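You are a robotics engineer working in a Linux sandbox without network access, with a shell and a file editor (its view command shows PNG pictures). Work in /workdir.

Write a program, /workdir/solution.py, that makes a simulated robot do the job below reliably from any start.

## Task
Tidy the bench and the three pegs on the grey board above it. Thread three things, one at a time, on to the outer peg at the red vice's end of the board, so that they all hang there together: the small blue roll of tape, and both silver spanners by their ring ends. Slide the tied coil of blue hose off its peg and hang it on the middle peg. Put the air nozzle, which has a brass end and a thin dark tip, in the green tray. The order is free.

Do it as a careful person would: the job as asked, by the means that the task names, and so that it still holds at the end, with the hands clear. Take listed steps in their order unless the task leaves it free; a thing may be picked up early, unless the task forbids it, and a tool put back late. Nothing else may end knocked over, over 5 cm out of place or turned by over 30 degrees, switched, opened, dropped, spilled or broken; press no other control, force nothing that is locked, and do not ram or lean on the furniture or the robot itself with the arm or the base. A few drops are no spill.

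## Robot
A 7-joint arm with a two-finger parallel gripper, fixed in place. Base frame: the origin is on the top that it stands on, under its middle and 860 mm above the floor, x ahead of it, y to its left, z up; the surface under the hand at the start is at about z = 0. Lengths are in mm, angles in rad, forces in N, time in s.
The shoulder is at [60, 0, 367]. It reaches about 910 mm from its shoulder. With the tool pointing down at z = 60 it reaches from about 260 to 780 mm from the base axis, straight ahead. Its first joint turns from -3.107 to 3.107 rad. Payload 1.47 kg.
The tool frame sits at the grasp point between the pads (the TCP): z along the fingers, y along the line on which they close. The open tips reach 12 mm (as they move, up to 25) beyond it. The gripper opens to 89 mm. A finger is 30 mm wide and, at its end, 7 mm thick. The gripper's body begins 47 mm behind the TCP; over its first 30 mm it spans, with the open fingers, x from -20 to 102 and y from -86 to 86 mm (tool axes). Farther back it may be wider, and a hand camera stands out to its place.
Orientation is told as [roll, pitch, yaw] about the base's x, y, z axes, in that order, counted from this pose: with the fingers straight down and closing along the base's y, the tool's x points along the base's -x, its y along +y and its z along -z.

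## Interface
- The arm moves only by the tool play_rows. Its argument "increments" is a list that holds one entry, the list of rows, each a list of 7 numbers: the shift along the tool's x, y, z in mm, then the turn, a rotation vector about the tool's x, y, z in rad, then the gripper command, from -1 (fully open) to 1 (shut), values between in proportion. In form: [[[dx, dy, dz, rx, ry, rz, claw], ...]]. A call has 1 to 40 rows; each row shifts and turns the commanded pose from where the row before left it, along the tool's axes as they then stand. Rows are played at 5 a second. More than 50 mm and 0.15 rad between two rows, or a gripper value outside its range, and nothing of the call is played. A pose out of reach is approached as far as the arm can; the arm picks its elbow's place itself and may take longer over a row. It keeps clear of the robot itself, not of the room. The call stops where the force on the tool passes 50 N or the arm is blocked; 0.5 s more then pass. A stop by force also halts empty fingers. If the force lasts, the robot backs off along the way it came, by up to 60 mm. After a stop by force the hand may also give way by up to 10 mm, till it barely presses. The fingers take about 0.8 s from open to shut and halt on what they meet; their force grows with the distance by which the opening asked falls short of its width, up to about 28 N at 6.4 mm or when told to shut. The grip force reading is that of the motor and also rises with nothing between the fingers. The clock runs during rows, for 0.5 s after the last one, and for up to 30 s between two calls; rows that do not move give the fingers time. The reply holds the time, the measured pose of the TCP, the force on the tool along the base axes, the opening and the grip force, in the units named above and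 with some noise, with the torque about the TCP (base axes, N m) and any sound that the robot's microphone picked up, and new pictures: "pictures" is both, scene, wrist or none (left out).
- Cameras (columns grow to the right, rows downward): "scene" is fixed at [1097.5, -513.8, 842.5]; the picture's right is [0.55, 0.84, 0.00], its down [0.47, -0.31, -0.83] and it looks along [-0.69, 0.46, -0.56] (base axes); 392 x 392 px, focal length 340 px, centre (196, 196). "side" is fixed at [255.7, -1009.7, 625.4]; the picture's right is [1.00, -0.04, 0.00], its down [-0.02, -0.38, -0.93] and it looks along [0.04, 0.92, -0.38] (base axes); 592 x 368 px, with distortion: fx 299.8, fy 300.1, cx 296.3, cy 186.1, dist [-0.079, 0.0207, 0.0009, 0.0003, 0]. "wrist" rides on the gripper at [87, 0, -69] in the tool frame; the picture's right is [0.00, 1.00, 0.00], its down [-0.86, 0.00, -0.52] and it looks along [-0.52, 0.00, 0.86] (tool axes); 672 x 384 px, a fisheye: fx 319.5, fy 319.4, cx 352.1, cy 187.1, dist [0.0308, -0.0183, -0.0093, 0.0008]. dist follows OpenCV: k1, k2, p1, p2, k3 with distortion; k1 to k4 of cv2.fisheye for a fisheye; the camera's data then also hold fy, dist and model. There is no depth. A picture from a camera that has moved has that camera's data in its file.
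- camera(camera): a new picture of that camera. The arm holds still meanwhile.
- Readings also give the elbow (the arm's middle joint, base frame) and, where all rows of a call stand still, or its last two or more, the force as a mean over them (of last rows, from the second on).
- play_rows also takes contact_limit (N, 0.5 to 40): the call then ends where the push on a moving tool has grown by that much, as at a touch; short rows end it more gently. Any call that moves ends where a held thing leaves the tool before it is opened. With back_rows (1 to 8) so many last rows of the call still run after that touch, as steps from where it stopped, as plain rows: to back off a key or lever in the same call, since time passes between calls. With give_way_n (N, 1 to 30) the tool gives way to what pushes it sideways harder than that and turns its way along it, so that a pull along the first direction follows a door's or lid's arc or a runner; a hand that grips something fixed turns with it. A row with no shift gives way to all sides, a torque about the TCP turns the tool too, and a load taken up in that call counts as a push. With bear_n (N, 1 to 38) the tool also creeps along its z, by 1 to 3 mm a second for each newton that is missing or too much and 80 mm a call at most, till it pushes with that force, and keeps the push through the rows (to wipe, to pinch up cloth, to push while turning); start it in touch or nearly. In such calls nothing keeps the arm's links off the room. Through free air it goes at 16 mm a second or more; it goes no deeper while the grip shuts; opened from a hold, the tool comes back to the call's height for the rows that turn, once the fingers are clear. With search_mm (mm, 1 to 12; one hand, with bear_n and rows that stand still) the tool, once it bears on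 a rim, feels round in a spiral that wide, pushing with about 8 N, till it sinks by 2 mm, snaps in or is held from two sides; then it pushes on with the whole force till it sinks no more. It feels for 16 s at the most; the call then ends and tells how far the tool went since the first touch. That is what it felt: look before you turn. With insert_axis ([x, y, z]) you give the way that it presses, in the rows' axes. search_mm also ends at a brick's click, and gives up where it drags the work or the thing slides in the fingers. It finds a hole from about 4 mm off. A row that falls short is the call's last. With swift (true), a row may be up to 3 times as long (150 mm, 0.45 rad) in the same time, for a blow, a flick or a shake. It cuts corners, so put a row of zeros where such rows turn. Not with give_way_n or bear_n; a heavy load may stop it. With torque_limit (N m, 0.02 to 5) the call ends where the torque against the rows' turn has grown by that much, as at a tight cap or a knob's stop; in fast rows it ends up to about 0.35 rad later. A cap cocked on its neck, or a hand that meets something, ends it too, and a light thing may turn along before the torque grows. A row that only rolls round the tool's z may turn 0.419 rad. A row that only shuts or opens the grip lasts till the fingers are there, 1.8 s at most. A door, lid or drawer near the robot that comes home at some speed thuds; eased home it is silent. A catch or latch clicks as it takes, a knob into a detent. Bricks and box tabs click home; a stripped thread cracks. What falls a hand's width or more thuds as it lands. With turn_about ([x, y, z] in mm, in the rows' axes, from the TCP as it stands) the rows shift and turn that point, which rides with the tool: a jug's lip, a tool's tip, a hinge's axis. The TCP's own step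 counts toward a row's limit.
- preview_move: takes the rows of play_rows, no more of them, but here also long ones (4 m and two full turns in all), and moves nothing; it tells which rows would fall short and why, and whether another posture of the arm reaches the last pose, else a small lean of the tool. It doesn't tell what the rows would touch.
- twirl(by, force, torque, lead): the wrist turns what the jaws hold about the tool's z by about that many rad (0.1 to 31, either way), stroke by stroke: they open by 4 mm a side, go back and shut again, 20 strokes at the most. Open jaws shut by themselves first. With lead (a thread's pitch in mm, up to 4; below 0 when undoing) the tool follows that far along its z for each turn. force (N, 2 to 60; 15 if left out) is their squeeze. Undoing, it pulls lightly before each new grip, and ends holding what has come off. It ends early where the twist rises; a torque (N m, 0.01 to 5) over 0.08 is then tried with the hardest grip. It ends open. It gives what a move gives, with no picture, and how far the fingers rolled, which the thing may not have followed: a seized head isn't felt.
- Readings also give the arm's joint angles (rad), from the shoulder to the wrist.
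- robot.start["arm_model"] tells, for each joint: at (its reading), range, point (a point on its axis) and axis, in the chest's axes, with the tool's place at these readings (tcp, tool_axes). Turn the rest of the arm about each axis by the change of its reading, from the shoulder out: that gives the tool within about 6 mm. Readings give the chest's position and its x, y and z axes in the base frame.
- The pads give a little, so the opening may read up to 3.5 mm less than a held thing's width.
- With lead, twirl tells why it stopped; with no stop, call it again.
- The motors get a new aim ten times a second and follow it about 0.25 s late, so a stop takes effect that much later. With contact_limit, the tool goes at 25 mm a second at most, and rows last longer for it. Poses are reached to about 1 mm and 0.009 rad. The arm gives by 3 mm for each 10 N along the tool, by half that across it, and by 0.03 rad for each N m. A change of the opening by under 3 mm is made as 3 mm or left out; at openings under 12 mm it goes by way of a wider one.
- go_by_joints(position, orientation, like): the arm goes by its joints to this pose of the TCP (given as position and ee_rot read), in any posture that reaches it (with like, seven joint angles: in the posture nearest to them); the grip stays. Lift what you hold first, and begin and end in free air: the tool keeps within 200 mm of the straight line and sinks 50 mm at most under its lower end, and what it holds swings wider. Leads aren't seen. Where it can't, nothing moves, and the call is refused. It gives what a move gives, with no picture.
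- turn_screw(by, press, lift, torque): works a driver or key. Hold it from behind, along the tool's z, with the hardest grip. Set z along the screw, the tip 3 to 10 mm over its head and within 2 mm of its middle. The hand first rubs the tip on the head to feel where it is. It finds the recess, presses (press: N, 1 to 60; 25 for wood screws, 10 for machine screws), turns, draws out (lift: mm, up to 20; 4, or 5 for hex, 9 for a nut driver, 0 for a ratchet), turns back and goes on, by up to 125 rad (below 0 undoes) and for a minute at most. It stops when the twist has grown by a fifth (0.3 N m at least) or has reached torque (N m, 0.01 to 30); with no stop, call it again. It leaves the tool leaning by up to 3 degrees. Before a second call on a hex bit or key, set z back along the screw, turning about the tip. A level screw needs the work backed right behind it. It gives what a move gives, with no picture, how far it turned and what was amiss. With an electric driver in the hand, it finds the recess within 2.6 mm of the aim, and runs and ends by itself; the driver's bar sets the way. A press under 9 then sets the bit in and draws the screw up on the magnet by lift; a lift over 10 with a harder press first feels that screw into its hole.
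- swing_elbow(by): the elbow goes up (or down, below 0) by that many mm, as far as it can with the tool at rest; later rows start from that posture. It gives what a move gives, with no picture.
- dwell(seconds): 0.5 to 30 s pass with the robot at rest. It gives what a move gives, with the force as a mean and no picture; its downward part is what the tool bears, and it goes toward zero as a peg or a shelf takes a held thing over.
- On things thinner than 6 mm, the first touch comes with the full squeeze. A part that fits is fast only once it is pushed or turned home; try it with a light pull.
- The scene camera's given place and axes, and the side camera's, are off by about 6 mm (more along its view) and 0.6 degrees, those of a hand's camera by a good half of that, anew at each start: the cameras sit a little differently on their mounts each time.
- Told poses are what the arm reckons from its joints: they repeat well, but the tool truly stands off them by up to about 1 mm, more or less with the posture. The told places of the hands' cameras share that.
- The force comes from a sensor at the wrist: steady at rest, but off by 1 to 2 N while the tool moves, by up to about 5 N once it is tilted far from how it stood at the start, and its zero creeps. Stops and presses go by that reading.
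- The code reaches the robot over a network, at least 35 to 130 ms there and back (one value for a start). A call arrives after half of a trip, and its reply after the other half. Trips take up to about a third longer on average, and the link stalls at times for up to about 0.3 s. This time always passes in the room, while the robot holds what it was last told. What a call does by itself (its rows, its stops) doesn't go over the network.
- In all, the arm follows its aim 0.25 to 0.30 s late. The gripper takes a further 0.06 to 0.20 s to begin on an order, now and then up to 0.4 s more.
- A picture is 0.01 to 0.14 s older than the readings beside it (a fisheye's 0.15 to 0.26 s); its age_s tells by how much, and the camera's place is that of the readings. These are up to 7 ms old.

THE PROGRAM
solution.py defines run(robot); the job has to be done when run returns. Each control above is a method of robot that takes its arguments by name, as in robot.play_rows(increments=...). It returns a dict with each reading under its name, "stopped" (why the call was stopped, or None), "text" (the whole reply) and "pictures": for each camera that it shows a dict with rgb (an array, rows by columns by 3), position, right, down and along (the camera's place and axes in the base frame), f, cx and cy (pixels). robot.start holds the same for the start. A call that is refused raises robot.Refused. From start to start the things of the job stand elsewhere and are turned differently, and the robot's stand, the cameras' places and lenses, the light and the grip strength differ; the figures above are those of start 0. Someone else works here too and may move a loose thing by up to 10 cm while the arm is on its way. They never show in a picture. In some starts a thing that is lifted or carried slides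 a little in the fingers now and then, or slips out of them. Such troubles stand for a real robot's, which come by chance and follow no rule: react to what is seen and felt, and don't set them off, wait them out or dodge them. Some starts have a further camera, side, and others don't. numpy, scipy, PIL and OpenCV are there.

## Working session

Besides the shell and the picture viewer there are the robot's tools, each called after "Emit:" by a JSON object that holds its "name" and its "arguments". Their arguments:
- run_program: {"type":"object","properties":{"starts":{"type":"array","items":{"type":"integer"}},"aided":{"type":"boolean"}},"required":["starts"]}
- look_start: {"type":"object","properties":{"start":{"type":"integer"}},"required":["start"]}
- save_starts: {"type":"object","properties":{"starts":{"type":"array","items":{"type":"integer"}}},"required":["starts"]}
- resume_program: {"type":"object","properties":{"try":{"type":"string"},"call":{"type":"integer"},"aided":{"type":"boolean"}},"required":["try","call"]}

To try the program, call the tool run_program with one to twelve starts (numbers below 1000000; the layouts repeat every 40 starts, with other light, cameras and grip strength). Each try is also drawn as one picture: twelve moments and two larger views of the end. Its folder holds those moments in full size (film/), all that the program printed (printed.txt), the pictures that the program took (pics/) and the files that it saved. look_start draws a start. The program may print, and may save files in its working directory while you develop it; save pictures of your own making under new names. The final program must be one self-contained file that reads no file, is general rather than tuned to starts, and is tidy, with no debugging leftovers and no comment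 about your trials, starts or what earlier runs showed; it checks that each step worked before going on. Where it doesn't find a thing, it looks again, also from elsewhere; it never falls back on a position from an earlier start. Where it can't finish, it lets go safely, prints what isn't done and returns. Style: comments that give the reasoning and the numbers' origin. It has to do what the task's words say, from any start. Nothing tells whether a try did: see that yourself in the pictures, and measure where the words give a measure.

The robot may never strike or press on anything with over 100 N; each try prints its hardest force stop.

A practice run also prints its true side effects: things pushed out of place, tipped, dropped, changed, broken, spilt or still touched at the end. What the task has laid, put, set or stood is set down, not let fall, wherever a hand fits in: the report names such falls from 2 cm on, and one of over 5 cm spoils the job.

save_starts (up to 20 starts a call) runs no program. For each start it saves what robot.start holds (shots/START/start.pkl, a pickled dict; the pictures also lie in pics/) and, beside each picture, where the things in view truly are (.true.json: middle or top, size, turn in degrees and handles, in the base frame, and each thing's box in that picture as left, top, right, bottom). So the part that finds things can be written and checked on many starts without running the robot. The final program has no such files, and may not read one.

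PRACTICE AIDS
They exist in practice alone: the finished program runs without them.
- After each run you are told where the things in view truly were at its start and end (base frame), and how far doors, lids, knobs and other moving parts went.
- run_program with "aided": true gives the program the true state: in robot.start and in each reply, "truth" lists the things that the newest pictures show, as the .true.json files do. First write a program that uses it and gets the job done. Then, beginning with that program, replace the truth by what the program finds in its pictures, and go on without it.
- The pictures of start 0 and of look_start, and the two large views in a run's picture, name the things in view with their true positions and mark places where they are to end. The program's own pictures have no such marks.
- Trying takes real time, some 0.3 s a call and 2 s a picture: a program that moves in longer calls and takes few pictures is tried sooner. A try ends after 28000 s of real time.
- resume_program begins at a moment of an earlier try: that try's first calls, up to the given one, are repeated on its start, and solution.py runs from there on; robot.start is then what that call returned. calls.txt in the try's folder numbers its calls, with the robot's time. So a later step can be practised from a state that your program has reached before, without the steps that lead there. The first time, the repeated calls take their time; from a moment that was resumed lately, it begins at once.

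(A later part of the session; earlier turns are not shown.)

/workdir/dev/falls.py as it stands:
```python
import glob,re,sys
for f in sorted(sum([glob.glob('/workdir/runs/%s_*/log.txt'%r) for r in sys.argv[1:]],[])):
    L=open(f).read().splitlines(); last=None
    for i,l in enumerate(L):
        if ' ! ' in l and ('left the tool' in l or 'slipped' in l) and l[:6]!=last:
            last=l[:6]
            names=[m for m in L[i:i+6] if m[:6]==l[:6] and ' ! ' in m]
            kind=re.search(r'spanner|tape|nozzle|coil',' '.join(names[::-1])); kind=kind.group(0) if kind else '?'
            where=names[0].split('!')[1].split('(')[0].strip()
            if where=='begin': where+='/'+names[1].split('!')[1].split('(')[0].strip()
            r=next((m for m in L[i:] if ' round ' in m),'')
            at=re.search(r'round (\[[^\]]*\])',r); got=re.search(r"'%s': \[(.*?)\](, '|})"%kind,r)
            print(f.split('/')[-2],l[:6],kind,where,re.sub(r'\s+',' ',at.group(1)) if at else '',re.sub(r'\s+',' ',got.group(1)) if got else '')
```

```bash
cd /workdir; sed -n 361,700p src/80_job.py
```

```text
    def settle(self, path, sink=0.0):
        """Follows a path down till it touches, which is expected sink below its end; gives how much higher it was."""
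        arm = self.arm
        if not (arm.follow(path[:-1] + [moved(path[-1], (9 - sink) * UP)], step=6, contact_limit=4)
                or arm.touch(-30 * UP, 1.5, 2.5)):
            raise Failed("nothing was felt where the bench should be")
        return arm.pose[0][2] - path[-1][0][2] + sink

    def holds(self):
        return bool(self.shape) and WIDTHS[self.shape][0] < self.arm.opening < WIDTHS[self.shape][1]

    def let_go(self, opening):
        super().let_go(opening)
        self.shape = self.held = None

    def check_grip(self):
        """Looks how the held thing sits in the fingers now; True if the picture showed it."""
        view = self.eye.look()
        if not self.holds():
            raise Failed(f"the {self.shape.name} has slipped out of the fingers")
        if self.shape is SPANNER:
            score, held = fit_ring(view, self.held)
        else:
            score, frame = refine(view, self.shape, compose(view.pose, self.held), 16)
            held = compose(invert(view.pose), frame)
        sure = score > (SURE_OF_RING if self.shape is SPANNER else SURE[self.shape])
        if sure:
            self.held, self.arm.load = held, carried(self.shape, held)
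        return sure

    def awkwardness(self, place):
        """The arm is most at ease about 450 mm from its shoulder."""
        return abs(np.linalg.norm((place - self.arm.model.shoulder)[:2]) - 450) / 100

    def useful_pushes(self, thing, clutter, tight):
        """The ways to rake, shove or topple a thing that leave it on the bench, with the cost of where they take it."""
        shape, frame = thing.shape, thing.frame
        if shape in (TAPE, TAPE_ON_RIM):
            ways = ways_to_topple(frame, self.board, tight) if shape is TAPE_ON_RIM else ()
        else:
            ways = itertools.chain(ways_to_rake(shape, frame, self.board, tight),
                                   ways_to_shove(shape, frame, self.board) if tight else ())
        inland = self.bench.from_edge(thing.points).mean()
        for way in ways:
            draw = 75 * unit(way.path[-1][0] - way.path[-2][0])
            swept = np.array([thing.points + share * draw for share in (0.3, 0.65, 1)])
            way.cost += 2 * (self.awkwardness(thing.place + draw) - self.awkwardness(thing.place))
            way.cost += crowding(clutter, swept, shape.spheres[:, 3])
            left = self.bench.from_edge(swept[-1])
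            if left.min() > 25 or left.mean() > inland + 30:  # one that juts over the edge need only come further in
                yield way

    def spares_tray(self, kind, way):
        """Whether no wall of the tray is under or between the fingers: it would be dragged or lifted along."""
        trays = [tray for tray in self.seen[TRAY] if tray.distance(way.path[-1][0]) < 300]
        if not trays:
            return True
        narrowest = way.opening if way.held is None else WIDTHS[kind][0]
        hand = np.vstack([hand_spheres(opening) for opening in np.linspace(narrowest, way.opening, 4)])
        centres = np.array([placed(pose, hand[:, :3]) for pose in through(way.path[1:], 15, 1.0)])
        return all((gaps_to(tray, centres) - hand[:, 3]).min() > 0.5 for tray in trays)

    def push(self, kind, way):
        """Goes down behind a thing, makes the last stroke of the way, and looks where that has left the thing."""
        arm, draw = self.arm, way.path[-1][0] - way.path[-2][0]
        if self.seen[kind][0].shape is TAPE_ON_RIM:
            arm.go(way.path[2:-1], step=5, contact_limit=4)
        elif self.settle(way.path[2:-1]) > 4:
            raise Failed(f"the fingers came down on something behind the {kind.name}")
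        arm.follow([moved(arm.pose, 1.5 * UP)])
        if arm.touch(draw, 5, 6):
            self.blocked.append(arm.pose)
        arm.go([moved(arm.pose, 25 * UP - 5 * unit(draw)), *way.path[1::-1]], step=12, contact_limit=8)
        self.way, was = None, self.seen[kind].pop(0).place
        self.look_round(was + draw, lambda: any(thing.distance(was) < 150 for thing in self.seen[kind]))

    def grip(self, shape, way):
        arm = self.arm
        self.missed.append(self.seen[shape][0].place)  # till the fingers have it
        # The fingertips move forward as they close; open, they touch the bench that much lower.
        sink = 1 - (tip_reach(np.mean(WIDTHS[shape])) - tip_reach(way.opening)) * way.path[-1][1][2, 2]
        if self.settle(way.path[2:], sink) > 11:  # it may lie on a rag or in the tray
            raise Failed(f"the fingers came down on something beside the {shape.name}")
        arm.follow([moved(arm.pose, max(sink, 1) * UP)])
        if not WIDTHS[shape][0] < arm.shut() < WIDTHS[shape][1]:
            raise Failed(f"the fingers stand {arm.opening:.0f} mm apart, so they have not got the {shape.name}")
        self.missed.pop()
        self.bench.vacate(self.seen[shape].pop(0))
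        self.shape, self.held, arm.load = shape, way.held, carried(shape, way.held)
        arm.go(way.path[-2:0:-1], step=8, contact_limit=8)
        self.check_grip()
        arm.go(way.path[:1], step=15)

    def set_down(self, way, leeway):
        """Lowers the held thing and lets it go, unless it meets something more than leeway too early."""
        if self.settle(way.path[2:]) > leeway:
            raise Failed(f"the {self.shape.name} met something before it was down")
        self.seen[self.shape].insert(0, Thing(self.shape, 0.0, way.frame))
        self.let_go(way.opening)
        self.arm.go(way.path[-2::-1], step=15)

    def lay_aside(self):
        """Lays the held thing where there is room to grip it in any way."""
        shape, room = self.shape, self.room(low=True)
        frames = [(self.awkwardness(place), lying(place, yaw * DEG)) for yaw in range(0, 360, 45)
                  for place in sorted(self.bench.free_places(shape.radius + 15), key=self.awkwardness)[:32:2]]
        way = self.begin(self.choose(ways_to_put(shape, self.held, frames, self.board), room, self.clutter()), room)
        self.arm.go(way.path[1:2], step=10, contact_limit=5)
        self.set_down(way, 35)  # it may have pivoted in the fingers, so that one end hangs low

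    def take(self, shape, usable):
        """Takes a thing up in a grip that usable(its frame in the tool's) accepts.

        Where it lies too awkwardly for that, it is first raked into the open, or gripped anyhow and laid there.
        """
        room, verdicts = self.room(low=True), {}

        def surcharge(way):
            if way.fit:
                key = way.held[0].tobytes() + way.held[1].tobytes()
                if key not in verdicts:
                    verdicts[key] = usable(way.held)
                way.fit = verdicts[key]
                return 0 if way.fit else DETOUR
            return 0

        def plan(thing, tight):
            self.arm.set_opening(OPEN)
            clutter = self.clutter(thing)
            ways = list(ways_to_grip(shape, thing.frame, self.board, tight)) if thing.shape is shape else []
            for way in ways:  # each miss makes it likelier that something unseen lies against it
                way.cost += 2.5 * sum(thing.distance(place) < 15 for place in self.missed)
            ways = [way for way in ways + list(self.useful_pushes(thing, clutter, tight)) if self.spares_tray(shape, way)]
            for way in ways:  # the fingertips have to feel the bench, so they should not come down beyond its edge
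                tips = placed(way.path[-2 if way.held is None else -1], [0, 0, tip_reach(way.opening)])
                way.cost += DETOUR * (not self.bench.from_edge(tips))
            return self.choose(ways, room, clutter, surcharge), room

        for _ in range(4):
            way = self.come_to(shape, plan)
            if way.held is None:
                self.push(shape, way)
                continue
            self.grip(shape, way)
            if way.fit:
                return
            self.lay_aside()
        raise Failed(f"the {shape.name} cannot be gripped as it has to be")

    def ways_into_tray(self, tray, held, tight=False, clutter=None, enough=1):
        def room(centres, radii):
            return np.minimum(self.room(low=True)(centres, radii), gaps_to(tray, centres) - radii)

        ways = ways_to_put(NOZZLE, held, places_in_tray(tray.frame), self.board, tight)
        return self.choose(ways, room, clutter, enough=enough), room

    def nozzle_in_tray(self):
        """Looks whether the nozzle lies in the tray, with both its ends inside the walls."""
        self.seen[NOZZLE] = []
        self.look_round(self.locate(TRAY).place, lambda: self.seen[NOZZLE])
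        tray = invert(self.locate(TRAY).frame)
        ends = [placed(compose(tray, nozzle.frame), [[-45, 0, 0], [45, 0, 0]]) for nozzle in self.seen[NOZZLE]]
        return any((tray_outline(end[:, 0], end[:, 1]) < 0).all() for end in ends)

    def tidy_nozzle(self):
        """One that has merely fallen into the tray is taken up and set down properly."""
        if self.nozzle_laid and self.nozzle_in_tray():
            return
        self.nozzle_laid, tray = False, self.locate(TRAY)
        self.take(NOZZLE, lambda held: bool(self.ways_into_tray(tray, held)[0]))
        way = self.come_to(TRAY, lambda tray, tight: self.ways_into_tray(tray, self.held, tight, self.clutter(), 5))
        self.check_grip()
        way.path[1:] = [compose(compose(pose, way.held), invert(self.held)) for pose in way.path[1:]]
        self.set_down(way, 12)  # on the tray's rim it would touch 27 mm early
        self.nozzle_laid = True
        if not self.nozzle_in_tray():
            raise Failed("the nozzle is not seen in the tray")


class Job(BenchWorker):
    """Threads things on to the peg, and sees the whole job through."""

    def __init__(self, robot):
        super().__init__(robot)
        self.peg = None                       # the index of the peg at the vice's end
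        self.hung = dict.fromkeys(TO_HANG, 0)
        self.counted = True                   # whether the peg has been looked at since the hand was there

    def choose_peg(self):
        if self.bench.vice[1] is None:
            self.survey(lambda: self.bench.vice[1] is not None, 22 * DEG)
        if self.bench.vice[1] is None:
            raise Missing("the red vice is not to be seen")
        peg = 2 if (self.bench.vice[1] - self.board.bends[1]) @ self.board.across > 0 else 0
        if peg == 0:  # the other one was measured when the board was found
            self.measure_peg(peg)
        self.peg = peg

    def ways_to_hang(self, shape, held, depth, enough=1):
        """The ways on to the peg; those that start well back over the bench and lean back are preferred."""
        hand, hole = hand_spheres(WIDTHS[shape][1] + 10), hole_in(shape, held)
        rolls = (0, 12, -12) if shape is SPANNER else (0, 25, -25, 60, -60)
        ways = []
        for roll, (back, lean) in itertools.product(rolls, ((190, 14), (130, 14), (75, 14), (75, 0))):
            course = (self.board.bends[self.peg], self.board.into, depth, roll * DEG, back, lean)
            ways.append(Way(abs(roll) / 10 - back / 40 - lean / 7, threading(hole, *course), hand,
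                            course=course, opening=WIDTHS[shape][1] + 14))
        return self.choose(ways, self.room(near=True), enough=enough)

    def thread(self, depth):
        """Leads the held thing on to the peg and lowers it till it rests there."""
        arm, shape, bend, into = self.arm, self.shape, self.board.bends[self.peg], self.board.into
        way = self.begin(self.ways_to_hang(shape, self.held, depth, 3), self.room(near=True))
        play = (RING_RADII if shape is SPANNER else TAPE_RADII)[0] - ROD_RADIUS
        self.counted = False
        for _ in range(3):
            if not self.check_grip() and shape is SPANNER:
                raise Failed("the spanner's ring is not to be seen in the hand")
            hole = hole_in(shape, self.held)
            way.path[1:] = threading(hole, *way.course)[1:]
            arm.go(way.path[1:2], step=10, contact_limit=4)
            arm.follow(way.path[2:], step=2.5, angle=0.05, contact_limit=3)
            # Well past the bend, it may stop at what hangs there. It is round the rod if it cannot
            # sink by more than its play.
            if self.holds() and (compose(arm.pose, hole)[0] - bend) @ into > 10:
                if arm.touch(-(play + 6) * UP, 1.0, 2) and self.holds():
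                    return
            if not self.holds():
                self.back_off()
                raise Failed(f"the {shape.name} has slipped out of the fingers")
            arm.retrace(way.path, step=4, angle=0.06, contact_limit=12)
        raise Failed(f"the {shape.name} does not go on to the peg")

    def look_at_peg(self):
        """Counts what hangs on the peg; a count other than the expected one has to show twice."""
        bend, into, counts = self.board.bends[self.peg], self.board.into, []
        outer = np.sign(np.cross(into, UP) @ (bend - self.board.bends[1]))
        for aside in (42, -42, 34, -34):
            azimuth = bearing(into) + outer * aside * DEG
            place = bend + 30 * into - 210 * heading(azimuth)
            if any(self.visit(camera_pose(place, azimuth, pitch * DEG)) for pitch in (-8, 0)):
                view = self.eye.look()
                counts.append({SPANNER: spanners_hanging(view, bend, into), TAPE: tape_hanging(view, bend, into)})
                if counts[-1] == self.hung or counts[-1] in counts[:-1]:
                    self.hung = counts[-1]
                    break
        for shape, wanted in TO_HANG.items():  # what still shows on the bench does not hang
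            if self.hung[shape] + len(self.seen[shape]) > wanted:
                places, self.seen[shape] = [thing.place for thing in self.seen[shape]], []
                for place in places:
                    self.look_round(place, lambda: True)
                plain = sum(thing.score > SURE[shape] + 0.1 for thing in self.seen[shape])
                self.hung[shape] = min(self.hung[shape], max(wanted - plain, 0))
        self.counted = True

    def hang(self, shape, wanted):
        """Sees to it that so many things of that shape hang on the peg."""
        if self.peg is None:
            self.choose_peg()
        if not self.counted:
            self.look_at_peg()
        if self.hung[shape] >= wanted:
            return
        # Each thing goes 4 mm before the last; the first stays clear of the peg's flange, and the tape
        # goes no deeper than keeps the peg's tip out of the palm.
        back = ROD_LENGTH - 13 - sum(n * (other.thickness + 4) for other, n in self.hung.items())
        depth = min(back - shape.thickness / 2, 34 if shape is TAPE else ROD_LENGTH)
        self.take(shape, lambda held: bool(self.ways_to_hang(shape, held, depth)))
        self.thread(depth)
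        self.let_go(self.way.opening)
        self.hung[shape] += 1
        self.back_off()
        self.arm.retrace(self.way.path, step=10)
        self.look_at_peg()
        if self.hung[shape] < wanted:
            raise Failed(f"the {shape.name} is not seen on the peg")

    def recover(self):
        """After a failed step: backs out into free air, lays down what is held, looks for what has fallen."""
        arm, way = self.arm, self.way
        arm.rest()
        fallen, place = None if self.holds() else self.shape, arm.pose[0]
        if way and not fallen:
            self.blocked.append(arm.pose)
        if not self.holds() and arm.claw > 0.99:
            self.let_go(way.opening if way else OPEN)
        if way:
            arm.retrace(way.path, step=8, contact_limit=15)
            self.way = None
        if self.holds():
            self.lay_aside()
        if fallen:
            known, self.lost_at[fallen], self.searches[fallen] = len(self.seen[fallen]), place, 0
            self.look_round(place, lambda: len(self.seen[fallen]) > known)

    def attempt(self, step, *arguments):
        """Tries a step, again after a failure; gives None, or why it could not be done."""
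        patience, deadline = 18, self.arm.reading["time"] + 1200  # a step takes about 100 s
        while patience > 0 and self.arm.reading["time"] < deadline:
            try:
                if self.way or self.shape:
                    self.recover()
                step(*arguments)
                self.way = None
                return None
            except Missing as failure:
                return str(failure)
            except (Failed, self.arm.robot.Refused) as failure:
                reason = str(failure)
                patience -= 1 if self.shape and not self.holds() else 3  # a slip is only bad luck
        return reason

    def work(self):
        """Does each step, then goes over them again, as each looks first whether it is done and still holds."""
        no_board = self.attempt(self.find_board)
        steps = {"the coil on the middle peg": (self.move_coil,), "the nozzle in the tray": (self.tidy_nozzle,),
                 "a spanner on the peg": (self.hang, SPANNER, 1), "both spanners on the peg": (self.hang, SPANNER, 2),
                 "the tape on the peg": (self.hang, TAPE, 1)}
        for _ in range(2):
            undone = {}
            for goal, (step, *arguments) in steps.items():
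                if step == self.tidy_nozzle and not any(self.seen.values()):
                    self.attempt(self.survey, lambda: len(self.seen[SPANNER]) > 1 and all(self.seen.values()))
                undone[goal] = step != self.tidy_nozzle and no_board or self.attempt(step, *arguments)
            self.counted = self.peg is None
        self.attempt(lambda: None)  # backs out and lays down, should the last step have failed
        for goal, reason in undone.items():
            if reason:
                print(f"Not done: {goal} ({reason})")


def run(robot):
    Job(robot).work()
```

```bash
cd /workdir; cat dev/mk.sh dev/hook.py dev/reach.py dev/rep.py dev/common.py; sh dev/mk.sh; ls runs 2>/dev/null | tail -5; ls
```

```text
cd /workdir; if [ "$1" = final ]; then cat src/*.py > solution.py; else cat src/*.py dev/hook.py > solution.py; fi; python3 -m py_compile solution.py && wc -l solution.py


# ---- DEV HOOKS
import pickle, sys, time, traceback
np.set_printoptions(suppress=True, precision=1, linewidth=200)
_views=[]; _stack=[]; _J=[None]
def _say(*a): print('%6.1f'%(_J[0].arm.reading.get('time',0) if _J[0] else 0),' '*len(_stack),*a,flush=True)
def _short(x):
    if isinstance(x,Shape): return x.name
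    if isinstance(x,Thing): return '%s%.2f %s/%.0f'%('^'*(x.shape is TAPE_ON_RIM),x.score,x.place[:2],bearing(x.frame[1][:,0])/DEG)
    if isinstance(x,Way): return 'Way(%.1f cr%.1f end=%s z=%s x%.0f n=%d%s)'%(x.cost,x.crowded,x.path[-1][0],np.round(x.path[-1][1][:,2]*100),bearing(x.path[-1][1][:,0])/DEG,len(x.path),' back%d/%d'%x.course[-2:] if hasattr(x,'course') else ' RAKE' if getattr(x,'held',0) is None else ' unfit' if getattr(x,'fit',1)==False else '')
    if isinstance(x,tuple) and len(x)==2 and isinstance(x[1],np.ndarray) and x[1].shape==(3,3): return '%s/%.0f'%(x[0],bearing(x[1][:,0])/DEG)
    if isinstance(x,(tuple,list)): return '['+' '.join(_short(y) for y in x[:3])+']'
    if callable(x) or isinstance(x,(View,dict)) or hasattr(x,'__next__'): return ''
    if isinstance(x,float): return '%.2f'%x
    return str(x)
def _wrap(cls,name,args=True,pre=False):
    f=getattr(cls,name) if cls else globals()[name]
    def g(*a,**k):
        s=name+'('+(' '.join(_short(x) for x in a[1 if cls else 0:]) if args else '')+')'
        if pre: _say('>',s)
        _stack.append(name); t=time.process_time()
        try: r=f(*a,**k)
        except Exception as e:
            _stack.pop(); _say('!',s,repr(e)); raise
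        _stack.pop(); t=time.process_time()-t
        if not pre or r is not None: _say(s,'=',_short(r),'cpu%.0f'%t if t>3 else '')
        return r
    setattr(cls,name,g) if cls else globals().__setitem__(name,g)
_look=Eye.look
def look(self):
    v=_look(self); _views.append(dict(tag='/'.join(_stack),picture=v.picture,pose=v.pose,opening=v.opening,mount=self.mount,gains=self.gains,held=_J[0].held,truth=self.arm.reading.get('truth'),time=self.arm.reading['time'],board=_J[0].board and (_J[0].board.bends.copy(),_J[0].board.into))); return v
Eye.look=look
_play=Arm.play
def play(self,rows,**o):
    r=_play(self,rows,**o)
    if r: _say('stop:',r[:70],'F',self.force,'at',self.pose[0])
    return r
Arm.play=play
_swing=Arm.swing
def swing(self,goal):
    a=self.joints
    if len(self.load):
        P=self.model.forward(np.linspace(a,goal,12))[0]; _say('carry dq %.1f risk mean %.2f max %.2f zmax %.0f'%(np.abs(goal-a).max(),self.risk(P).mean(),self.risk(P).max(),P[:,2].max()))
    try: return _swing(self,goal)
    finally:
        if np.abs(self.joints-goal).max()>0.25: _say('SWING from',a.round(2).tolist(),'to',goal.round(2).tolist(),'got',self.joints.round(2).tolist(),self.pose[0])
Arm.swing=swing
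_init=Job.__init__
def init(self,robot): _J[0]=self; _init(self,robot)
Job.__init__=init
for n in 'find_board measure_peg move_coil survey take push tidy_nozzle hang lay_aside recover thread choose_peg'.split():
    if hasattr(Job,n): _wrap(Job,n,pre=True)
for n in 'settle look_at_coil nozzle_in_tray'.split(): _wrap(Job,n)
for n in 'begin'.split(): _wrap(Job,n,False)
for n in 'fit_ring spanners_hanging tape_hanging'.split():
    if n in globals(): _wrap(None,n,False)
_fit=fit_pegs
def fit_pegs(*a):
    r=_fit(*a); _say('pegs',r[0].tolist() and np.round(r[0],1).tolist(),'%.1f'%(bearing(r[1])/DEG),'mount',r[2][:3],np.round(r[2][3:]/DEG,2).tolist(),[np.round(m,1).tolist() for m in r[3]]); return r
_cg=Job.check_grip
def check_grip(self):
    h=self.held; r=_cg(self); _say('grip',self.shape.name,r,'w',self.arm.opening,'moved',self.held[0]-h[0],turn_between(h[1],self.held[1])/DEG); return r
Job.check_grip=check_grip
_sp=Job.spot
def spot(self,v,kind):
    was=self.seen[kind][0]; r=_sp(self,v,kind); _say('spot',kind.name,_short(was),'->',_short(r)); return r
Job.spot=spot
_lr=Job.look_round
def look_round(self,*a):
    _lr(self,*a); _say('round',a[0],{k.name:[_short(t) for t in v] for k,v in self.seen.items()})
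Job.look_round=look_round
_sv=Job.survey
def survey(self,*a):
    _sv(self,*a); _say('seen',{k.name:[_short(t) for t in v] for k,v in self.seen.items()},'vice',self.bench.vice)
Job.survey=survey
import builtins,io
_out=io.StringIO()
def print(*a,**k): builtins.print(*a,file=_out)
_run=run
def run(robot):
    try: _run(robot)
    except Exception: print('CRASH',traceback.format_exc()[-900:])
    finally:
        pickle.dump(_views,open('views.pkl','wb')); _say('END views',len(_views),'cpu %.0f'%time.process_time())
        open('log.txt','w').write(_out.getvalue())
        L=_out.getvalue().splitlines()
        builtins.print('\n'.join(l[:170] for l in L if 'CRASH' in l or (' ! ' in l and not any(l[l.index('Fail') if 'Fail' in l else 0:]==m[m.index('Fail') if 'Fail' in m else 0:] and l[:6]==m[:6] for m in L[:L.index(l)])) or 'END' in l or 'ot done' in l)[-900:])
exec(open('/workdir/dev/plan_test.py').read().split("if __name__")[0])
seen=set()
for s in range(40):
    T={}
    for f in glob.glob(f'/workdir/shots/*/pics/*.true.json'):
        if int(f.split('/')[3])%40==s:
            for t in json.load(open(f))['things']: T[t['name']]=t
    if 'right peg' not in T and 'middle peg' not in T: print(s,'unseen'); continue
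    t=T.get('right peg') or T['middle peg']; a=t['yaw']*DEG; into=heading(a+np.pi/2); ac=heading(a)
    p=np.array(t['top'])+(0 if 'right peg' in T else 160*ac)-35*into-3*UP
    r=R(); r.start=start(s); J=Job(r); J.board=Board([p-320*ac,p-160*ac,p],into); J.peg=2; out=[]
    for shape,held,d in ((SPANNER,held_as(SPANNER,20,0,0),52),(SPANNER,held_as(SPANNER,20,0,0),39),(TAPE,held_as(TAPE,0,0,0),21)):
        W=J.ways_to_hang(shape,held,d); out.append('%.1f+%.1f(%d)'%(W[0].cost,W[0].postures[0][0],len(W[0].postures)) if W else 'NONE')
    J.coil=(p-320*ac+35*into-COIL_SAG*UP,into); W=J.choose(J.ways_for_coil(J.coil[0]+160*ac),J.room(near=True),enough=2)
    out.append('coil %.1f+%.1f'%(W[0].cost,W[0].postures[0][0]) if W else 'NONE')
    print(s,round(t['yaw']),round(p@ac),*out,flush=True)
import sys,glob,re
for f in sorted(glob.glob('/workdir/runs/%s_*/log.txt'%sys.argv[1])):
    L=open(f).read().splitlines(); out=[]; last=None
    for l in L:
        if ' ! ' in l:
            k=(l[:6],l[l.index('(',l.index('!')+2):].split(') ',1)[-1])
            if l[:6]!=last: out.append(re.sub(r'\s+',' ',l)[:110])
            last=l[:6]
        elif re.search(r'RAKE\) $|unfit\) $|> lay_aside|Not done|CRASH|grip spanner False|grip tape False|-> None',l): out.append(re.sub(r'\s+',' ',l)[:100])
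    print(f.split('/')[-2],L[-1].split()[0],'swings',sum('SWING' in l for l in L)); [print('    ',o) for o in out[:int(sys.argv[2]) if len(sys.argv)>2 else 12]]
import glob,pickle,json,sys,os,time
for f in sorted(glob.glob('/workdir/src/*.py')): exec(compile(open(f).read(),f,'exec'))
np.set_printoptions(suppress=True,precision=2,linewidth=170)
def pose_of(r): return np.array(r['position'],float),Rotation.from_euler('xyz',r['ee_rot']).as_matrix()@TOOL_AT_ZERO
def start(s): return pickle.load(open(f'/workdir/shots/{s}/start.pkl','rb'))
def truth(s):
    T={}
    for f in glob.glob(f'/workdir/shots/{s%40}/pics/*.true.json'):
        for t in json.load(open(f))['things']: T[(t['name'],tuple(t.get('centre',t.get('top'))))]=t
    out={}
    for k,t in sorted(T.items()): out.setdefault(k[0],[]).append(t)
    return out
def dataset():
    for f in sorted(glob.glob('/workdir/runs/00[56]*/data.pkl')):
        s=int(f.split('start')[1].split('/')[0]); tr,d=pickle.load(open(f,'rb'))
        cast=colour_cast(*d[0][1:4])
        yield s,[(tag,View(p,pose,op,np.zeros(6),cast)) for tag,p,pose,op,q in d]
def save(name,ims,cols,sc=1):
    ims=[np.clip(i,0,255).astype(np.uint8) for i in ims]; ims=[i if i.ndim==3 else np.dstack([i]*3) for i in ims]
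    if sc!=1: ims=[cv2.resize(i,None,fx=sc,fy=sc,interpolation=cv2.INTER_AREA if sc<1 else cv2.INTER_CUBIC) for i in ims]
    h=max(i.shape[0] for i in ims); w=max(i.shape[1] for i in ims)
    ims=[cv2.copyMakeBorder(i,0,h-i.shape[0]+2,0,w-i.shape[1]+2,0) for i in ims]
    while len(ims)%cols: ims.append(np.zeros_like(ims[0]))
    cv2.imwrite(name,np.vstack([np.hstack(ims[i:i+cols]) for i in range(0,len(ims),cols)])[:,:,::-1])
2060 solution.py
024_start78
025_start15
025_start23
025_start25
025_start32
__pycache__
dev
pics
runs
shots
solution.py
src
start0
```

```bash
cd /workdir; sed -i "s/out.append('%.1f+%.1f(%d)'%(W\[0\].cost,W\[0\].postures\[0\]\[0\],len(W\[0\].postures)) if W else 'NONE')/out.append('%.1f+%.1f(%d)%s'%(W[0].cost,W[0].postures[0][0],len(W[0].postures),W[0].course[-2:]) if W else 'NONE')/" dev/reach.py; time python3 dev/reach.py
```

```text
0 -45 470 -6.8+-0.1(3)(190, 14) -6.8+-1.1(4)(190, 14) -6.8+-1.0(3)(190, 14) coil 0.0+-0.2
1 0 420 -6.8+-1.0(9)(190, 14) -6.8+-1.9(13)(190, 14) -6.8+-1.7(11)(190, 14) coil 0.0+-0.3
2 0 470 -6.8+-1.0(12)(190, 14) -6.8+-1.9(13)(190, 14) -6.8+-1.8(14)(190, 14) coil 0.0+-0.9
3 -45 470 -6.8+-0.8(6)(190, 14) -6.8+-1.6(5)(190, 14) -6.8+-1.6(10)(190, 14) coil 0.0+-0.4
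4 -45 470 -6.8+-0.9(11)(190, 14) -6.8+-1.8(9)(190, 14) -6.8+-1.7(12)(190, 14) coil 0.0+-0.8
5 0 570 -6.8+-0.5(4)(190, 14) -6.8+-1.4(6)(190, 14) -6.8+-1.4(4)(190, 14) coil 0.0+-0.7
6 0 470 -6.8+-1.0(13)(190, 14) -6.8+-1.9(14)(190, 14) -6.8+-1.8(14)(190, 14) coil 0.0+-0.9
7 -45 470 -6.8+-1.0(13)(190, 14) -6.8+-1.9(10)(190, 14) -6.8+-1.8(12)(190, 14) coil 0.0+-0.9
8 0 420 -6.8+-1.1(12)(190, 14) -6.8+-1.9(15)(190, 14) -6.8+-1.8(13)(190, 14) coil 0.0+-0.3
9 0 470 -6.8+-0.9(8)(190, 14) -6.8+-1.8(12)(190, 14) -6.8+-1.7(10)(190, 14) coil 0.0+-0.7
10 0 520 -6.8+-1.0(13)(190, 14) -6.8+-1.9(14)(190, 14) -6.8+-1.8(13)(190, 14) coil 0.0+-0.9
11 -90 420 -5.5+-0.2(1)(190, 14) -6.8+-1.1(1)(190, 14) -6.8+-0.9(5)(190, 14) coil 0.0+0.5
12 -45 520 -6.8+0.2(3)(190, 14) -6.8+-1.1(6)(190, 14) -6.8+-1.0(2)(190, 14) coil 0.0+-0.1
13 -45 470 -6.8+-0.1(3)(190, 14) -6.8+-1.1(4)(190, 14) -6.8+-1.1(3)(190, 14) coil 0.0+-0.2
14 0 470 -6.8+-1.0(13)(190, 14) -6.8+-1.9(14)(190, 14) -6.8+-1.8(14)(190, 14) coil 0.0+-0.8
15 0 520 -6.8+-1.0(13)(190, 14) -6.8+-1.9(15)(190, 14) -6.8+-1.8(12)(190, 14) coil 0.0+-0.9
16 0 470 -6.8+-0.7(6)(190, 14) -6.8+-1.6(5)(190, 14) -6.8+-1.5(6)(190, 14) coil 0.0+-0.5
17 -90 570 -6.8+1.4(2)(190, 14) -6.8+-1.0(3)(190, 14) -6.8+-1.0(2)(190, 14) coil 0.0+-0.4
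18 0 470 -6.8+-0.2(3)(190, 14) -6.8+-1.1(5)(190, 14) -6.8+-1.0(4)(190, 14) coil 0.0+-0.1
19 0 520 -6.8+-1.0(13)(190, 14) -6.8+-1.8(13)(190, 14) -6.8+-1.8(12)(190, 14) coil 0.0+-0.9
20 0 470 -6.8+-0.9(7)(190, 14) -6.8+-1.8(11)(190, 14) -6.8+-1.8(12)(190, 14) coil 0.0+-0.8
21 0 570 -6.8+-0.8(8)(190, 14) -6.8+-1.6(12)(190, 14) -6.8+-1.6(11)(190, 14) coil 0.0+-0.9
22 0 470 -6.8+-1.0(11)(190, 14) -6.8+-1.9(14)(190, 14) -6.8+-1.8(14)(190, 14) coil 0.0+-0.8
23 0 570 -6.8+-0.8(10)(190, 14) -6.8+-1.7(13)(190, 14) -6.8+-1.7(12)(190, 14) coil 0.0+-0.9
24 -45 470 -6.8+-0.1(3)(190, 14) -6.8+-1.1(4)(190, 14) -6.8+-1.1(3)(190, 14) coil 0.0+-0.2
25 0 520 -6.8+-0.9(13)(190, 14) -6.8+-1.8(15)(190, 14) -6.8+-1.8(13)(190, 14) coil 0.0+-0.9
26 -45 470 -6.8+-0.8(6)(190, 14) -6.8+-1.6(5)(190, 14) -6.8+-1.6(6)(190, 14) coil 0.0+0.1
27 -135 -130 -5.2+2.0(1)(130, 14) -3.9+0.5(5)(75, 14) -6.8+1.8(1)(190, 14) coil 0.0+-0.5
28 0 420 -6.8+-1.0(12)(190, 14) -6.8+-1.9(14)(190, 14) -6.8+-1.8(12)(190, 14) coil 0.0+-0.3
29 0 570 -6.8+-0.9(12)(190, 14) -6.8+-1.7(14)(190, 14) -6.8+-1.7(12)(190, 14) coil 0.0+-0.9
30 0 470 -6.8+-1.0(13)(190, 14) -6.8+-1.9(15)(190, 14) -6.8+-1.8(13)(190, 14) coil 0.0+-0.9
31 -45 520 -6.8+0.2(3)(190, 14) -6.8+-1.1(6)(190, 14) -6.8+-1.1(2)(190, 14) coil 0.0+-0.3
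32 0 470 -6.8+-0.9(11)(190, 14) -6.8+-1.8(13)(190, 14) -6.8+-1.7(12)(190, 14) coil 0.0+-0.8
33 0 470 -6.8+-0.9(6)(190, 14) -6.8+-1.7(9)(190, 14) -6.8+-1.7(10)(190, 14) coil 0.0+-0.7
34 -45 370 -6.8+-0.7(5)(190, 14) -6.8+-1.5(5)(190, 14) -6.8+-1.5(7)(190, 14) coil 0.0+0.8
35 0 570 -6.8+-0.8(8)(190, 14) -6.8+-1.7(13)(190, 14) -6.8+-1.6(13)(190, 14) coil 0.0+-0.9
36 -45 470 -6.8+-0.1(3)(190, 14) -6.8+-1.1(4)(190, 14) -6.8+-1.1(3)(190, 14) coil 0.0+-0.2
37 0 470 -6.8+-0.9(12)(190, 14) -6.8+-1.8(14)(190, 14) -6.8+-1.7(13)(190, 14) coil 0.0+-0.8
38 0 520 -6.8+-1.0(13)(190, 14) -6.8+-1.9(15)(190, 14) -6.8+-1.8(13)(190, 14) coil 0.0+-0.9
39 0 470 -6.8+-0.9(10)(190, 14) -6.8+-1.8(13)(190, 14) -6.8+-1.7(12)(190, 14) coil 0.0+-0.8
real	0m17.568s
user	0m17.081s
sys	0m0.172s
```

Emit:
{"name": "run_program", "arguments": {"starts": [80,91,107,86]}}

```text
start 80: the program ran to its end; ended at 713 s after 405 calls; force stops 0; side effects: none; picture: runs/026_start80/film.png
truly, at the start (base frame, mm): insulating tape middle [191.0, -270.0, 10.0], turned 65.0 degrees; right peg top [742.0, 78.0, 463.0], turned -45.0 degrees; spanner middle [252.0, -37.0, 4.0], turned -64.0 degrees; spanner middle [416.0, -198.0, 4.0], turned 169.0 degrees; tied hose coil middle [518.0, 306.0, 405.0], turned -45.0 degrees; middle peg top [629.0, 191.0, 463.0], turned -45.0 degrees; brass air nozzle middle [642.0, 86.0, 7.0], turned 25.0 degrees; green pass tray middle [385.0, -450.0, 15.0], turned 176.0 degrees
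truly, at the end (base frame, mm): insulating tape middle [737.0, 72.0, 446.0], turned 126.0 degrees; right peg top [742.0, 78.0, 463.0], turned -45.0 degrees; spanner middle [748.0, 82.0, 380.0], turned -94.0 degrees; spanner middle [759.0, 93.0, 380.0], turned -93.0 degrees; tied hose coil middle [639.0, 200.0, 405.0], turned -45.0 degrees; middle peg top [629.0, 191.0, 463.0], turned -45.0 degrees; brass air nozzle middle [386.0, -453.0, 11.0], turned -48.0 degrees; green pass tray middle [385.0, -450.0, 15.0], turned 176.0 degrees; gauge plunger middle [488.0, 7.0, 125.0], slid to -0.0 (shut 0.0, open 40.0); throttle knob middle [350.0, 195.0, 41.0], turned to 90.0 degrees (shut -90.0, open 90.0)
truly, parts that move: gauge plunger slides from 0 (shut) to 40 (open) mm: -0 at the start, -0 to -0 on the way, -0 at the end; hand valve lever turns from -20 (shut) to 20 (open) degrees: -20 at the start, -20 to -20 on the way, -20 at the end; vice jaw slides from 0 (shut) to 80 (open) mm: -0 at the start, -0 to -0 on the way, -0 at the end; vice screw bar turns from 0 (shut) to 200 (open) degrees: -0 at the start, -0 to -0 on the way, -0 at the end; red air valve lever turns from 90 (shut) to 0 (open) degrees: 0 at the start, 0 to 0 on the way, 0 at the end; test cylinder rod slides from 0 (shut) to 60 (open) mm: 0 at the start, 0 to 0 on the way, 0 at the end; throttle knob turns from -90 (shut) to 90 (open) degrees: 90 at the start, 90 to 90 on the way, 90 at the end; blue release sleeve slides from 0 (shut) to 5 (open) mm: -0 at the start, -0 to -0 on the way, -0 at the end
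 713.2  END views 53 cpu 77

start 91: the program ran to its end; ended at 974 s after 551 calls; force stops 0; side effects: spanner on the floor; picture: runs/026_start91/film.png
truly, at the start (base frame, mm): insulating tape middle [37.0, -239.0, 10.0], turned 69.0 degrees; right peg top [580.0, -420.0, 463.0], turned -90.0 degrees; spanner middle [134.0, -171.0, 4.0], turned -76.0 degrees; spanner middle [68.0, -514.0, 4.0], turned -15.0 degrees; tied hose coil middle [582.0, -100.0, 405.0], turned -90.0 degrees; middle peg top [580.0, -260.0, 463.0], turned -90.0 degrees; brass air nozzle middle [283.0, -426.0, 7.0], turned -169.0 degrees; green pass tray middle [28.0, -635.0, 15.0], turned 19.0 degrees
truly, at the end (base frame, mm): insulating tape middle [585.0, -420.0, 446.0], turned -77.0 degrees; right peg top [580.0, -420.0, 463.0], turned -90.0 degrees; spanner middle [724.0, -395.0, -856.0], turned -137.0 degrees; spanner middle [601.0, -421.0, 380.0], turned -143.0 degrees; tied hose coil middle [590.0, -259.0, 405.0], turned -90.0 degrees; middle peg top [580.0, -260.0, 463.0], turned -90.0 degrees; brass air nozzle middle [30.0, -633.0, 11.0], turned 156.0 degrees; green pass tray middle [28.0, -636.0, 15.0], turned 19.0 degrees; gauge plunger middle [350.0, -290.0, 125.0], slid to -0.0 (shut 0.0, open 40.0); blue rag middle [199.0, -644.0, 3.0], its own corners [[140.0, -595.0, 1.0], [139.0, -600.0, 3.0], [141.0, -601.0, 5.0], [144.0, -596.0, 6.0]], 27% lying open; vice jaw middle [470.0, -711.0, 70.0], slid to -0.0 (shut 0.0, open 80.0); steel setting disc middle [199.0, -200.0, 5.0], turned -90.0 degrees
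truly, parts that move: gauge plunger slides from 0 (shut) to 40 (open) mm: -0 at the start, -0 to -0 on the way, -0 at the end; hand valve lever turns from -20 (shut) to 20 (open) degrees: -20 at the start, -20 to -20 on the way, -20 at the end; vice jaw slides from 0 (shut) to 80 (open) mm: -0 at the start, -0 to -0 on the way, -0 at the end; red air valve lever turns from 90 (shut) to 0 (open) degrees: 0 at the start, 0 to 0 on the way, 0 at the end; test cylinder rod slides from 0 (shut) to 60 (open) mm: 0 at the start, 0 to 0 on the way, 0 at the end; throttle knob turns from -90 (shut) to 90 (open) degrees: 90 at the start, 90 to 90 on the way, 90 at the end; blue release sleeve slides from 0 (shut) to 5 (open) mm: -0 at the start, -0 to -0 on the way, -0 at the end; vice screw bar turns from 0 (shut) to 200 (open) degrees: -0 at the start, -0 to -0 on the way, -0 at the end
 435.1   ! thread(39.50) Failed('the spanner has slipped out of the fingers')
 805.9   ! take(spanner ) Missing('no spanner is to be seen on the bench')
 805.9  ! hang(spanner 2) Missing('no spanner is to be seen on the bench')
 973.5   ! take(spanner ) Missing('no spanner is to be seen on the bench')
 973.5  ! hang(spanner 2) Missing('no spanner is to be seen on the bench')
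Not done: both spanners on the peg (no spanner is to be seen on the bench)
 973.5  END views 85 cpu 213

start 107: the program ran to its end; ended at 863 s after 525 calls; force stops 0; side effects: none; picture: runs/026_start107/film.png
truly, at the start (base frame, mm): insulating tape middle [281.0, 178.0, 10.0], turned 144.0 degrees; right peg top [502.0, -318.0, 463.0], turned -135.0 degrees; spanner middle [431.0, 205.0, 4.0], turned 89.0 degrees; spanner middle [310.0, -10.0, 4.0], turned 92.0 degrees; tied hose coil middle [730.0, -94.0, 405.0], turned -135.0 degrees; middle peg top [615.0, -205.0, 463.0], turned -135.0 degrees; brass air nozzle middle [431.0, -185.0, 7.0], turned 5.0 degrees; green pass tray middle [189.0, 88.0, 15.0], turned -46.0 degrees
truly, at the end (base frame, mm): insulating tape middle [496.0, -312.0, 446.0], turned 45.0 degrees; right peg top [502.0, -318.0, 463.0], turned -135.0 degrees; spanner middle [507.0, -325.0, 380.0], turned 175.0 degrees; spanner middle [516.0, -334.0, 380.0], turned -162.0 degrees; tied hose coil middle [624.0, -215.0, 405.0], turned -135.0 degrees; middle peg top [615.0, -205.0, 463.0], turned -135.0 degrees; brass air nozzle middle [193.0, 86.0, 11.0], turned 176.0 degrees; green pass tray middle [188.0, 89.0, 15.0], turned -46.0 degrees; gauge plunger middle [431.0, -64.0, 125.0], slid to -0.0 (shut 0.0, open 40.0); vice jaw middle [219.0, -446.0, 70.0], slid to -0.0 (shut 0.0, open 80.0)
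truly, parts that move: gauge plunger slides from 0 (shut) to 40 (open) mm: -0 at the start, -0 to -0 on the way, -0 at the end; hand valve lever turns from -20 (shut) to 20 (open) degrees: -20 at the start, -20 to -20 on the way, -20 at the end; vice jaw slides from 0 (shut) to 80 (open) mm: -0 at the start, -0 to -0 on the way, -0 at the end; throttle knob turns from -90 (shut) to 90 (open) degrees: 90 at the start, 90 to 90 on the way, 90 at the end; test cylinder rod slides from 0 (shut) to 60 (open) mm: 0 at the start, 0 to 0 on the way, 0 at the end; red air valve lever turns from 90 (shut) to 0 (open) degrees: 0 at the start, 0 to 0 on the way, 0 at the end; blue release sleeve slides from 0 (shut) to 5 (open) mm: -0 at the start, -0 to -0 on the way, -0 at the end; vice screw bar turns from 0 (shut) to 200 (open) degrees: -0 at the start, -0 to -0 on the way, -0 at the end
 641.2    ! begin() Failed('the held thing left the tool; the commanded pose is now the measured one')
 707.4   ! take(tape ) Failed('stopped in row 8: the held thing left the tool; the commanded pose is now the measured one')
 863.1  END views 60 cpu 88

start 86: the program ran to its end; ended at 701 s after 385 calls; force stops 0; side effects: none; picture: runs/026_start86/film.png
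truly, at the start (base frame, mm): insulating tape middle [358.0, -75.0, 10.0], turned 67.0 degrees; right peg top [470.0, 580.0, 463.0], turned 0.0 degrees; spanner middle [284.0, 76.0, 4.0], turned 156.0 degrees; spanner middle [506.0, 209.0, 4.0], turned -117.0 degrees; tied hose coil middle [150.0, 582.0, 405.0], turned 0.0 degrees; middle peg top [310.0, 580.0, 463.0], turned 0.0 degrees; brass air nozzle middle [337.0, 198.0, 7.0], turned 122.0 degrees; green pass tray middle [569.0, 24.0, 15.0], turned -99.0 degrees
truly, at the end (base frame, mm): insulating tape middle [470.0, 572.0, 446.0], turned 179.0 degrees; right peg top [470.0, 580.0, 463.0], turned 0.0 degrees; spanner middle [471.0, 603.0, 380.0], turned -36.0 degrees; spanner middle [471.0, 589.0, 380.0], turned -40.0 degrees; tied hose coil middle [311.0, 589.0, 405.0], turned -1.0 degrees; middle peg top [310.0, 580.0, 463.0], turned 0.0 degrees; brass air nozzle middle [571.0, 23.0, 11.0], turned 122.0 degrees; green pass tray middle [569.0, 24.0, 15.0], turned -99.0 degrees; gauge plunger middle [340.0, 350.0, 125.0], slid to -0.0 (shut 0.0, open 40.0); test cylinder rod middle [94.0, 460.0, 40.0], slid to 0.0 (shut 0.0, open 60.0)
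truly, parts that move: gauge plunger slides from 0 (shut) to 40 (open) mm: -0 at the start, -0 to -0 on the way, -0 at the end; hand valve lever turns from -20 (shut) to 20 (open) degrees: -20 at the start, -20 to -20 on the way, -20 at the end; vice jaw slides from 0 (shut) to 80 (open) mm: -0 at the start, -0 to -0 on the way, -0 at the end; red air valve lever turns from 90 (shut) to 0 (open) degrees: 0 at the start, 0 to 0 on the way, 0 at the end; test cylinder rod slides from 0 (shut) to 60 (open) mm: 0 at the start, 0 to 0 on the way, 0 at the end; throttle knob turns from -90 (shut) to 90 (open) degrees: 90 at the start, 90 to 90 on the way, 90 at the end; vice screw bar turns from 0 (shut) to 200 (open) degrees: -0 at the start, -0 to -0 on the way, -0 at the end
 217.9   ! take(nozzle ) Failed('stopped in row 6: the held thing left the tool; the commanded pose is now the measured one')
 700.6  END views 52 cpu 59
```

```bash
cd /workdir; grep -n "" runs/026_start91/log.txt | awk -F: '{t=$2+0; if (t>330 && t<520) print}' | cut -c1-200; echo; grep -n "" runs/026_start91/calls.txt | awk '{print}' | sed -n 1,3p; python3 dev/falls.py 026
```

```text
46: 338.6   spanners_hanging() = 1 
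47: 338.6   tape_hanging() = 0 
48: 338.6  > hang(spanner 2)
49: 338.6   > take(spanner )
50: 360.2    begin() = Way(1.4 cr0.0 end=[ 129.4 -146.7   29.3] z=[ -6.  25. -97.] x103 n=5) 
51: 360.9    spot spanner 0.88 [ 133.6 -165.5]/103 -> 0.77 [ 130.7 -172.9]/104
52: 364.6    begin() = Way(1.4 cr0.0 end=[ 126.2 -154.1   29.3] z=[ -6.  25. -97.] x104 n=5) 
53: 365.4    spot spanner 0.77 [ 130.7 -172.9]/104 -> 0.77 [ 130.6 -172.2]/103
54: 377.7    spot spanner 0.77 [ 130.6 -172.2]/103 -> 0.84 [ 132.3 -170.9]/103
55: 386.7     stop: stopped in row 7: the force on the tool changed by as much as was aske F [ 0.1  0.3 -0.2] at [ 127.8 -152.5   27.3]
56: 386.7    settle([[ 129.3 -228.7   54.4]/103 [ 129.3 -158.7   54.4]/103 [ 127.8 -152.2   29.3]/103] 1.51) = -0.47 
57: 396.3    fit_ring() = [0.84 [-26.    0.6  22.9]/0] 
58: 396.3    grip spanner True w 13.3 moved [ 0.2  0.6 -0.4] [0. 1. 0.]
59: 399.8   > thread(39.50)
60: 399.8     carry dq 0.8 risk mean 0.04 max 0.06 zmax 413
61: 404.8     carry dq 1.2 risk mean 0.03 max 0.03 zmax 898
62: 411.7     carry dq 3.0 risk mean 0.05 max 0.09 zmax 898
63: 427.5    begin() = Way(-1.9 cr0.0 end=[ 564.6 -417.8  406.5] z=[96.  0. 28.] x-180 n=10 back75/0) 
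64: 428.2    fit_ring() = [0.72 [-26.6  -0.2  22.3]/0] 
65: 428.2    grip spanner True w 13.3 moved [-0.6 -0.8 -0.6] [0. 1. 0.]
66: 435.1    stop: stopped in row 12: the held thing left the tool; the commanded pose is F [ 0.4  0.4 -0.2] at [ 499.3 -419.2  424.7]
67: 435.1   ! thread(39.50) Failed('the spanner has slipped out of the fingers')
68: 435.1  ! hang(spanner 2) Failed('the spanner has slipped out of the fingers')
69: 435.1  > recover()
70: 466.8   round [ 499.3 -419.2  424.7] {'spanner': [], 'tape': ['0.83 [  37.2 -238. ]/0'], 'nozzle': ['0.84 [  32.8 -632.4]/-24'], 'tray': ['0.85 [  28.6 -633.8]/18']}
71: 466.8  > hang(spanner 2)
72: 479.4   spanners_hanging() = 1 
73: 479.4   tape_hanging() = 0 
74: 479.4   > take(spanner )
75: 505.9    round [ 499.3 -419.2  424.7] {'spanner': [], 'tape': ['0.83 [  37.2 -238. ]/0'], 'nozzle': ['0.84 [  32.8 -632.4]/-24'], 'tray': ['0.85 [  28.6 -633.8]/18']}
76: 505.9    > survey( 0.00)

1:1 0.9 s play_rows
2:2 2.5 s play_rows
3:3 3.7 s go_by_joints
026_start107  641.2 tape begin/thread [354.8 265.4 361.9] '0.72 [498.1 414.4]/0'
026_start107  707.4 tape take [499.3 414.8 202.7] '0.86 [478.2 384.5]/0'
026_start86  217.9 nozzle take [337. 197.7 65.4] '0.98 [328.3 193.3]/-53'
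026_start91  435.1 spanner thread [ 499.3 -419.2 424.7] 
```

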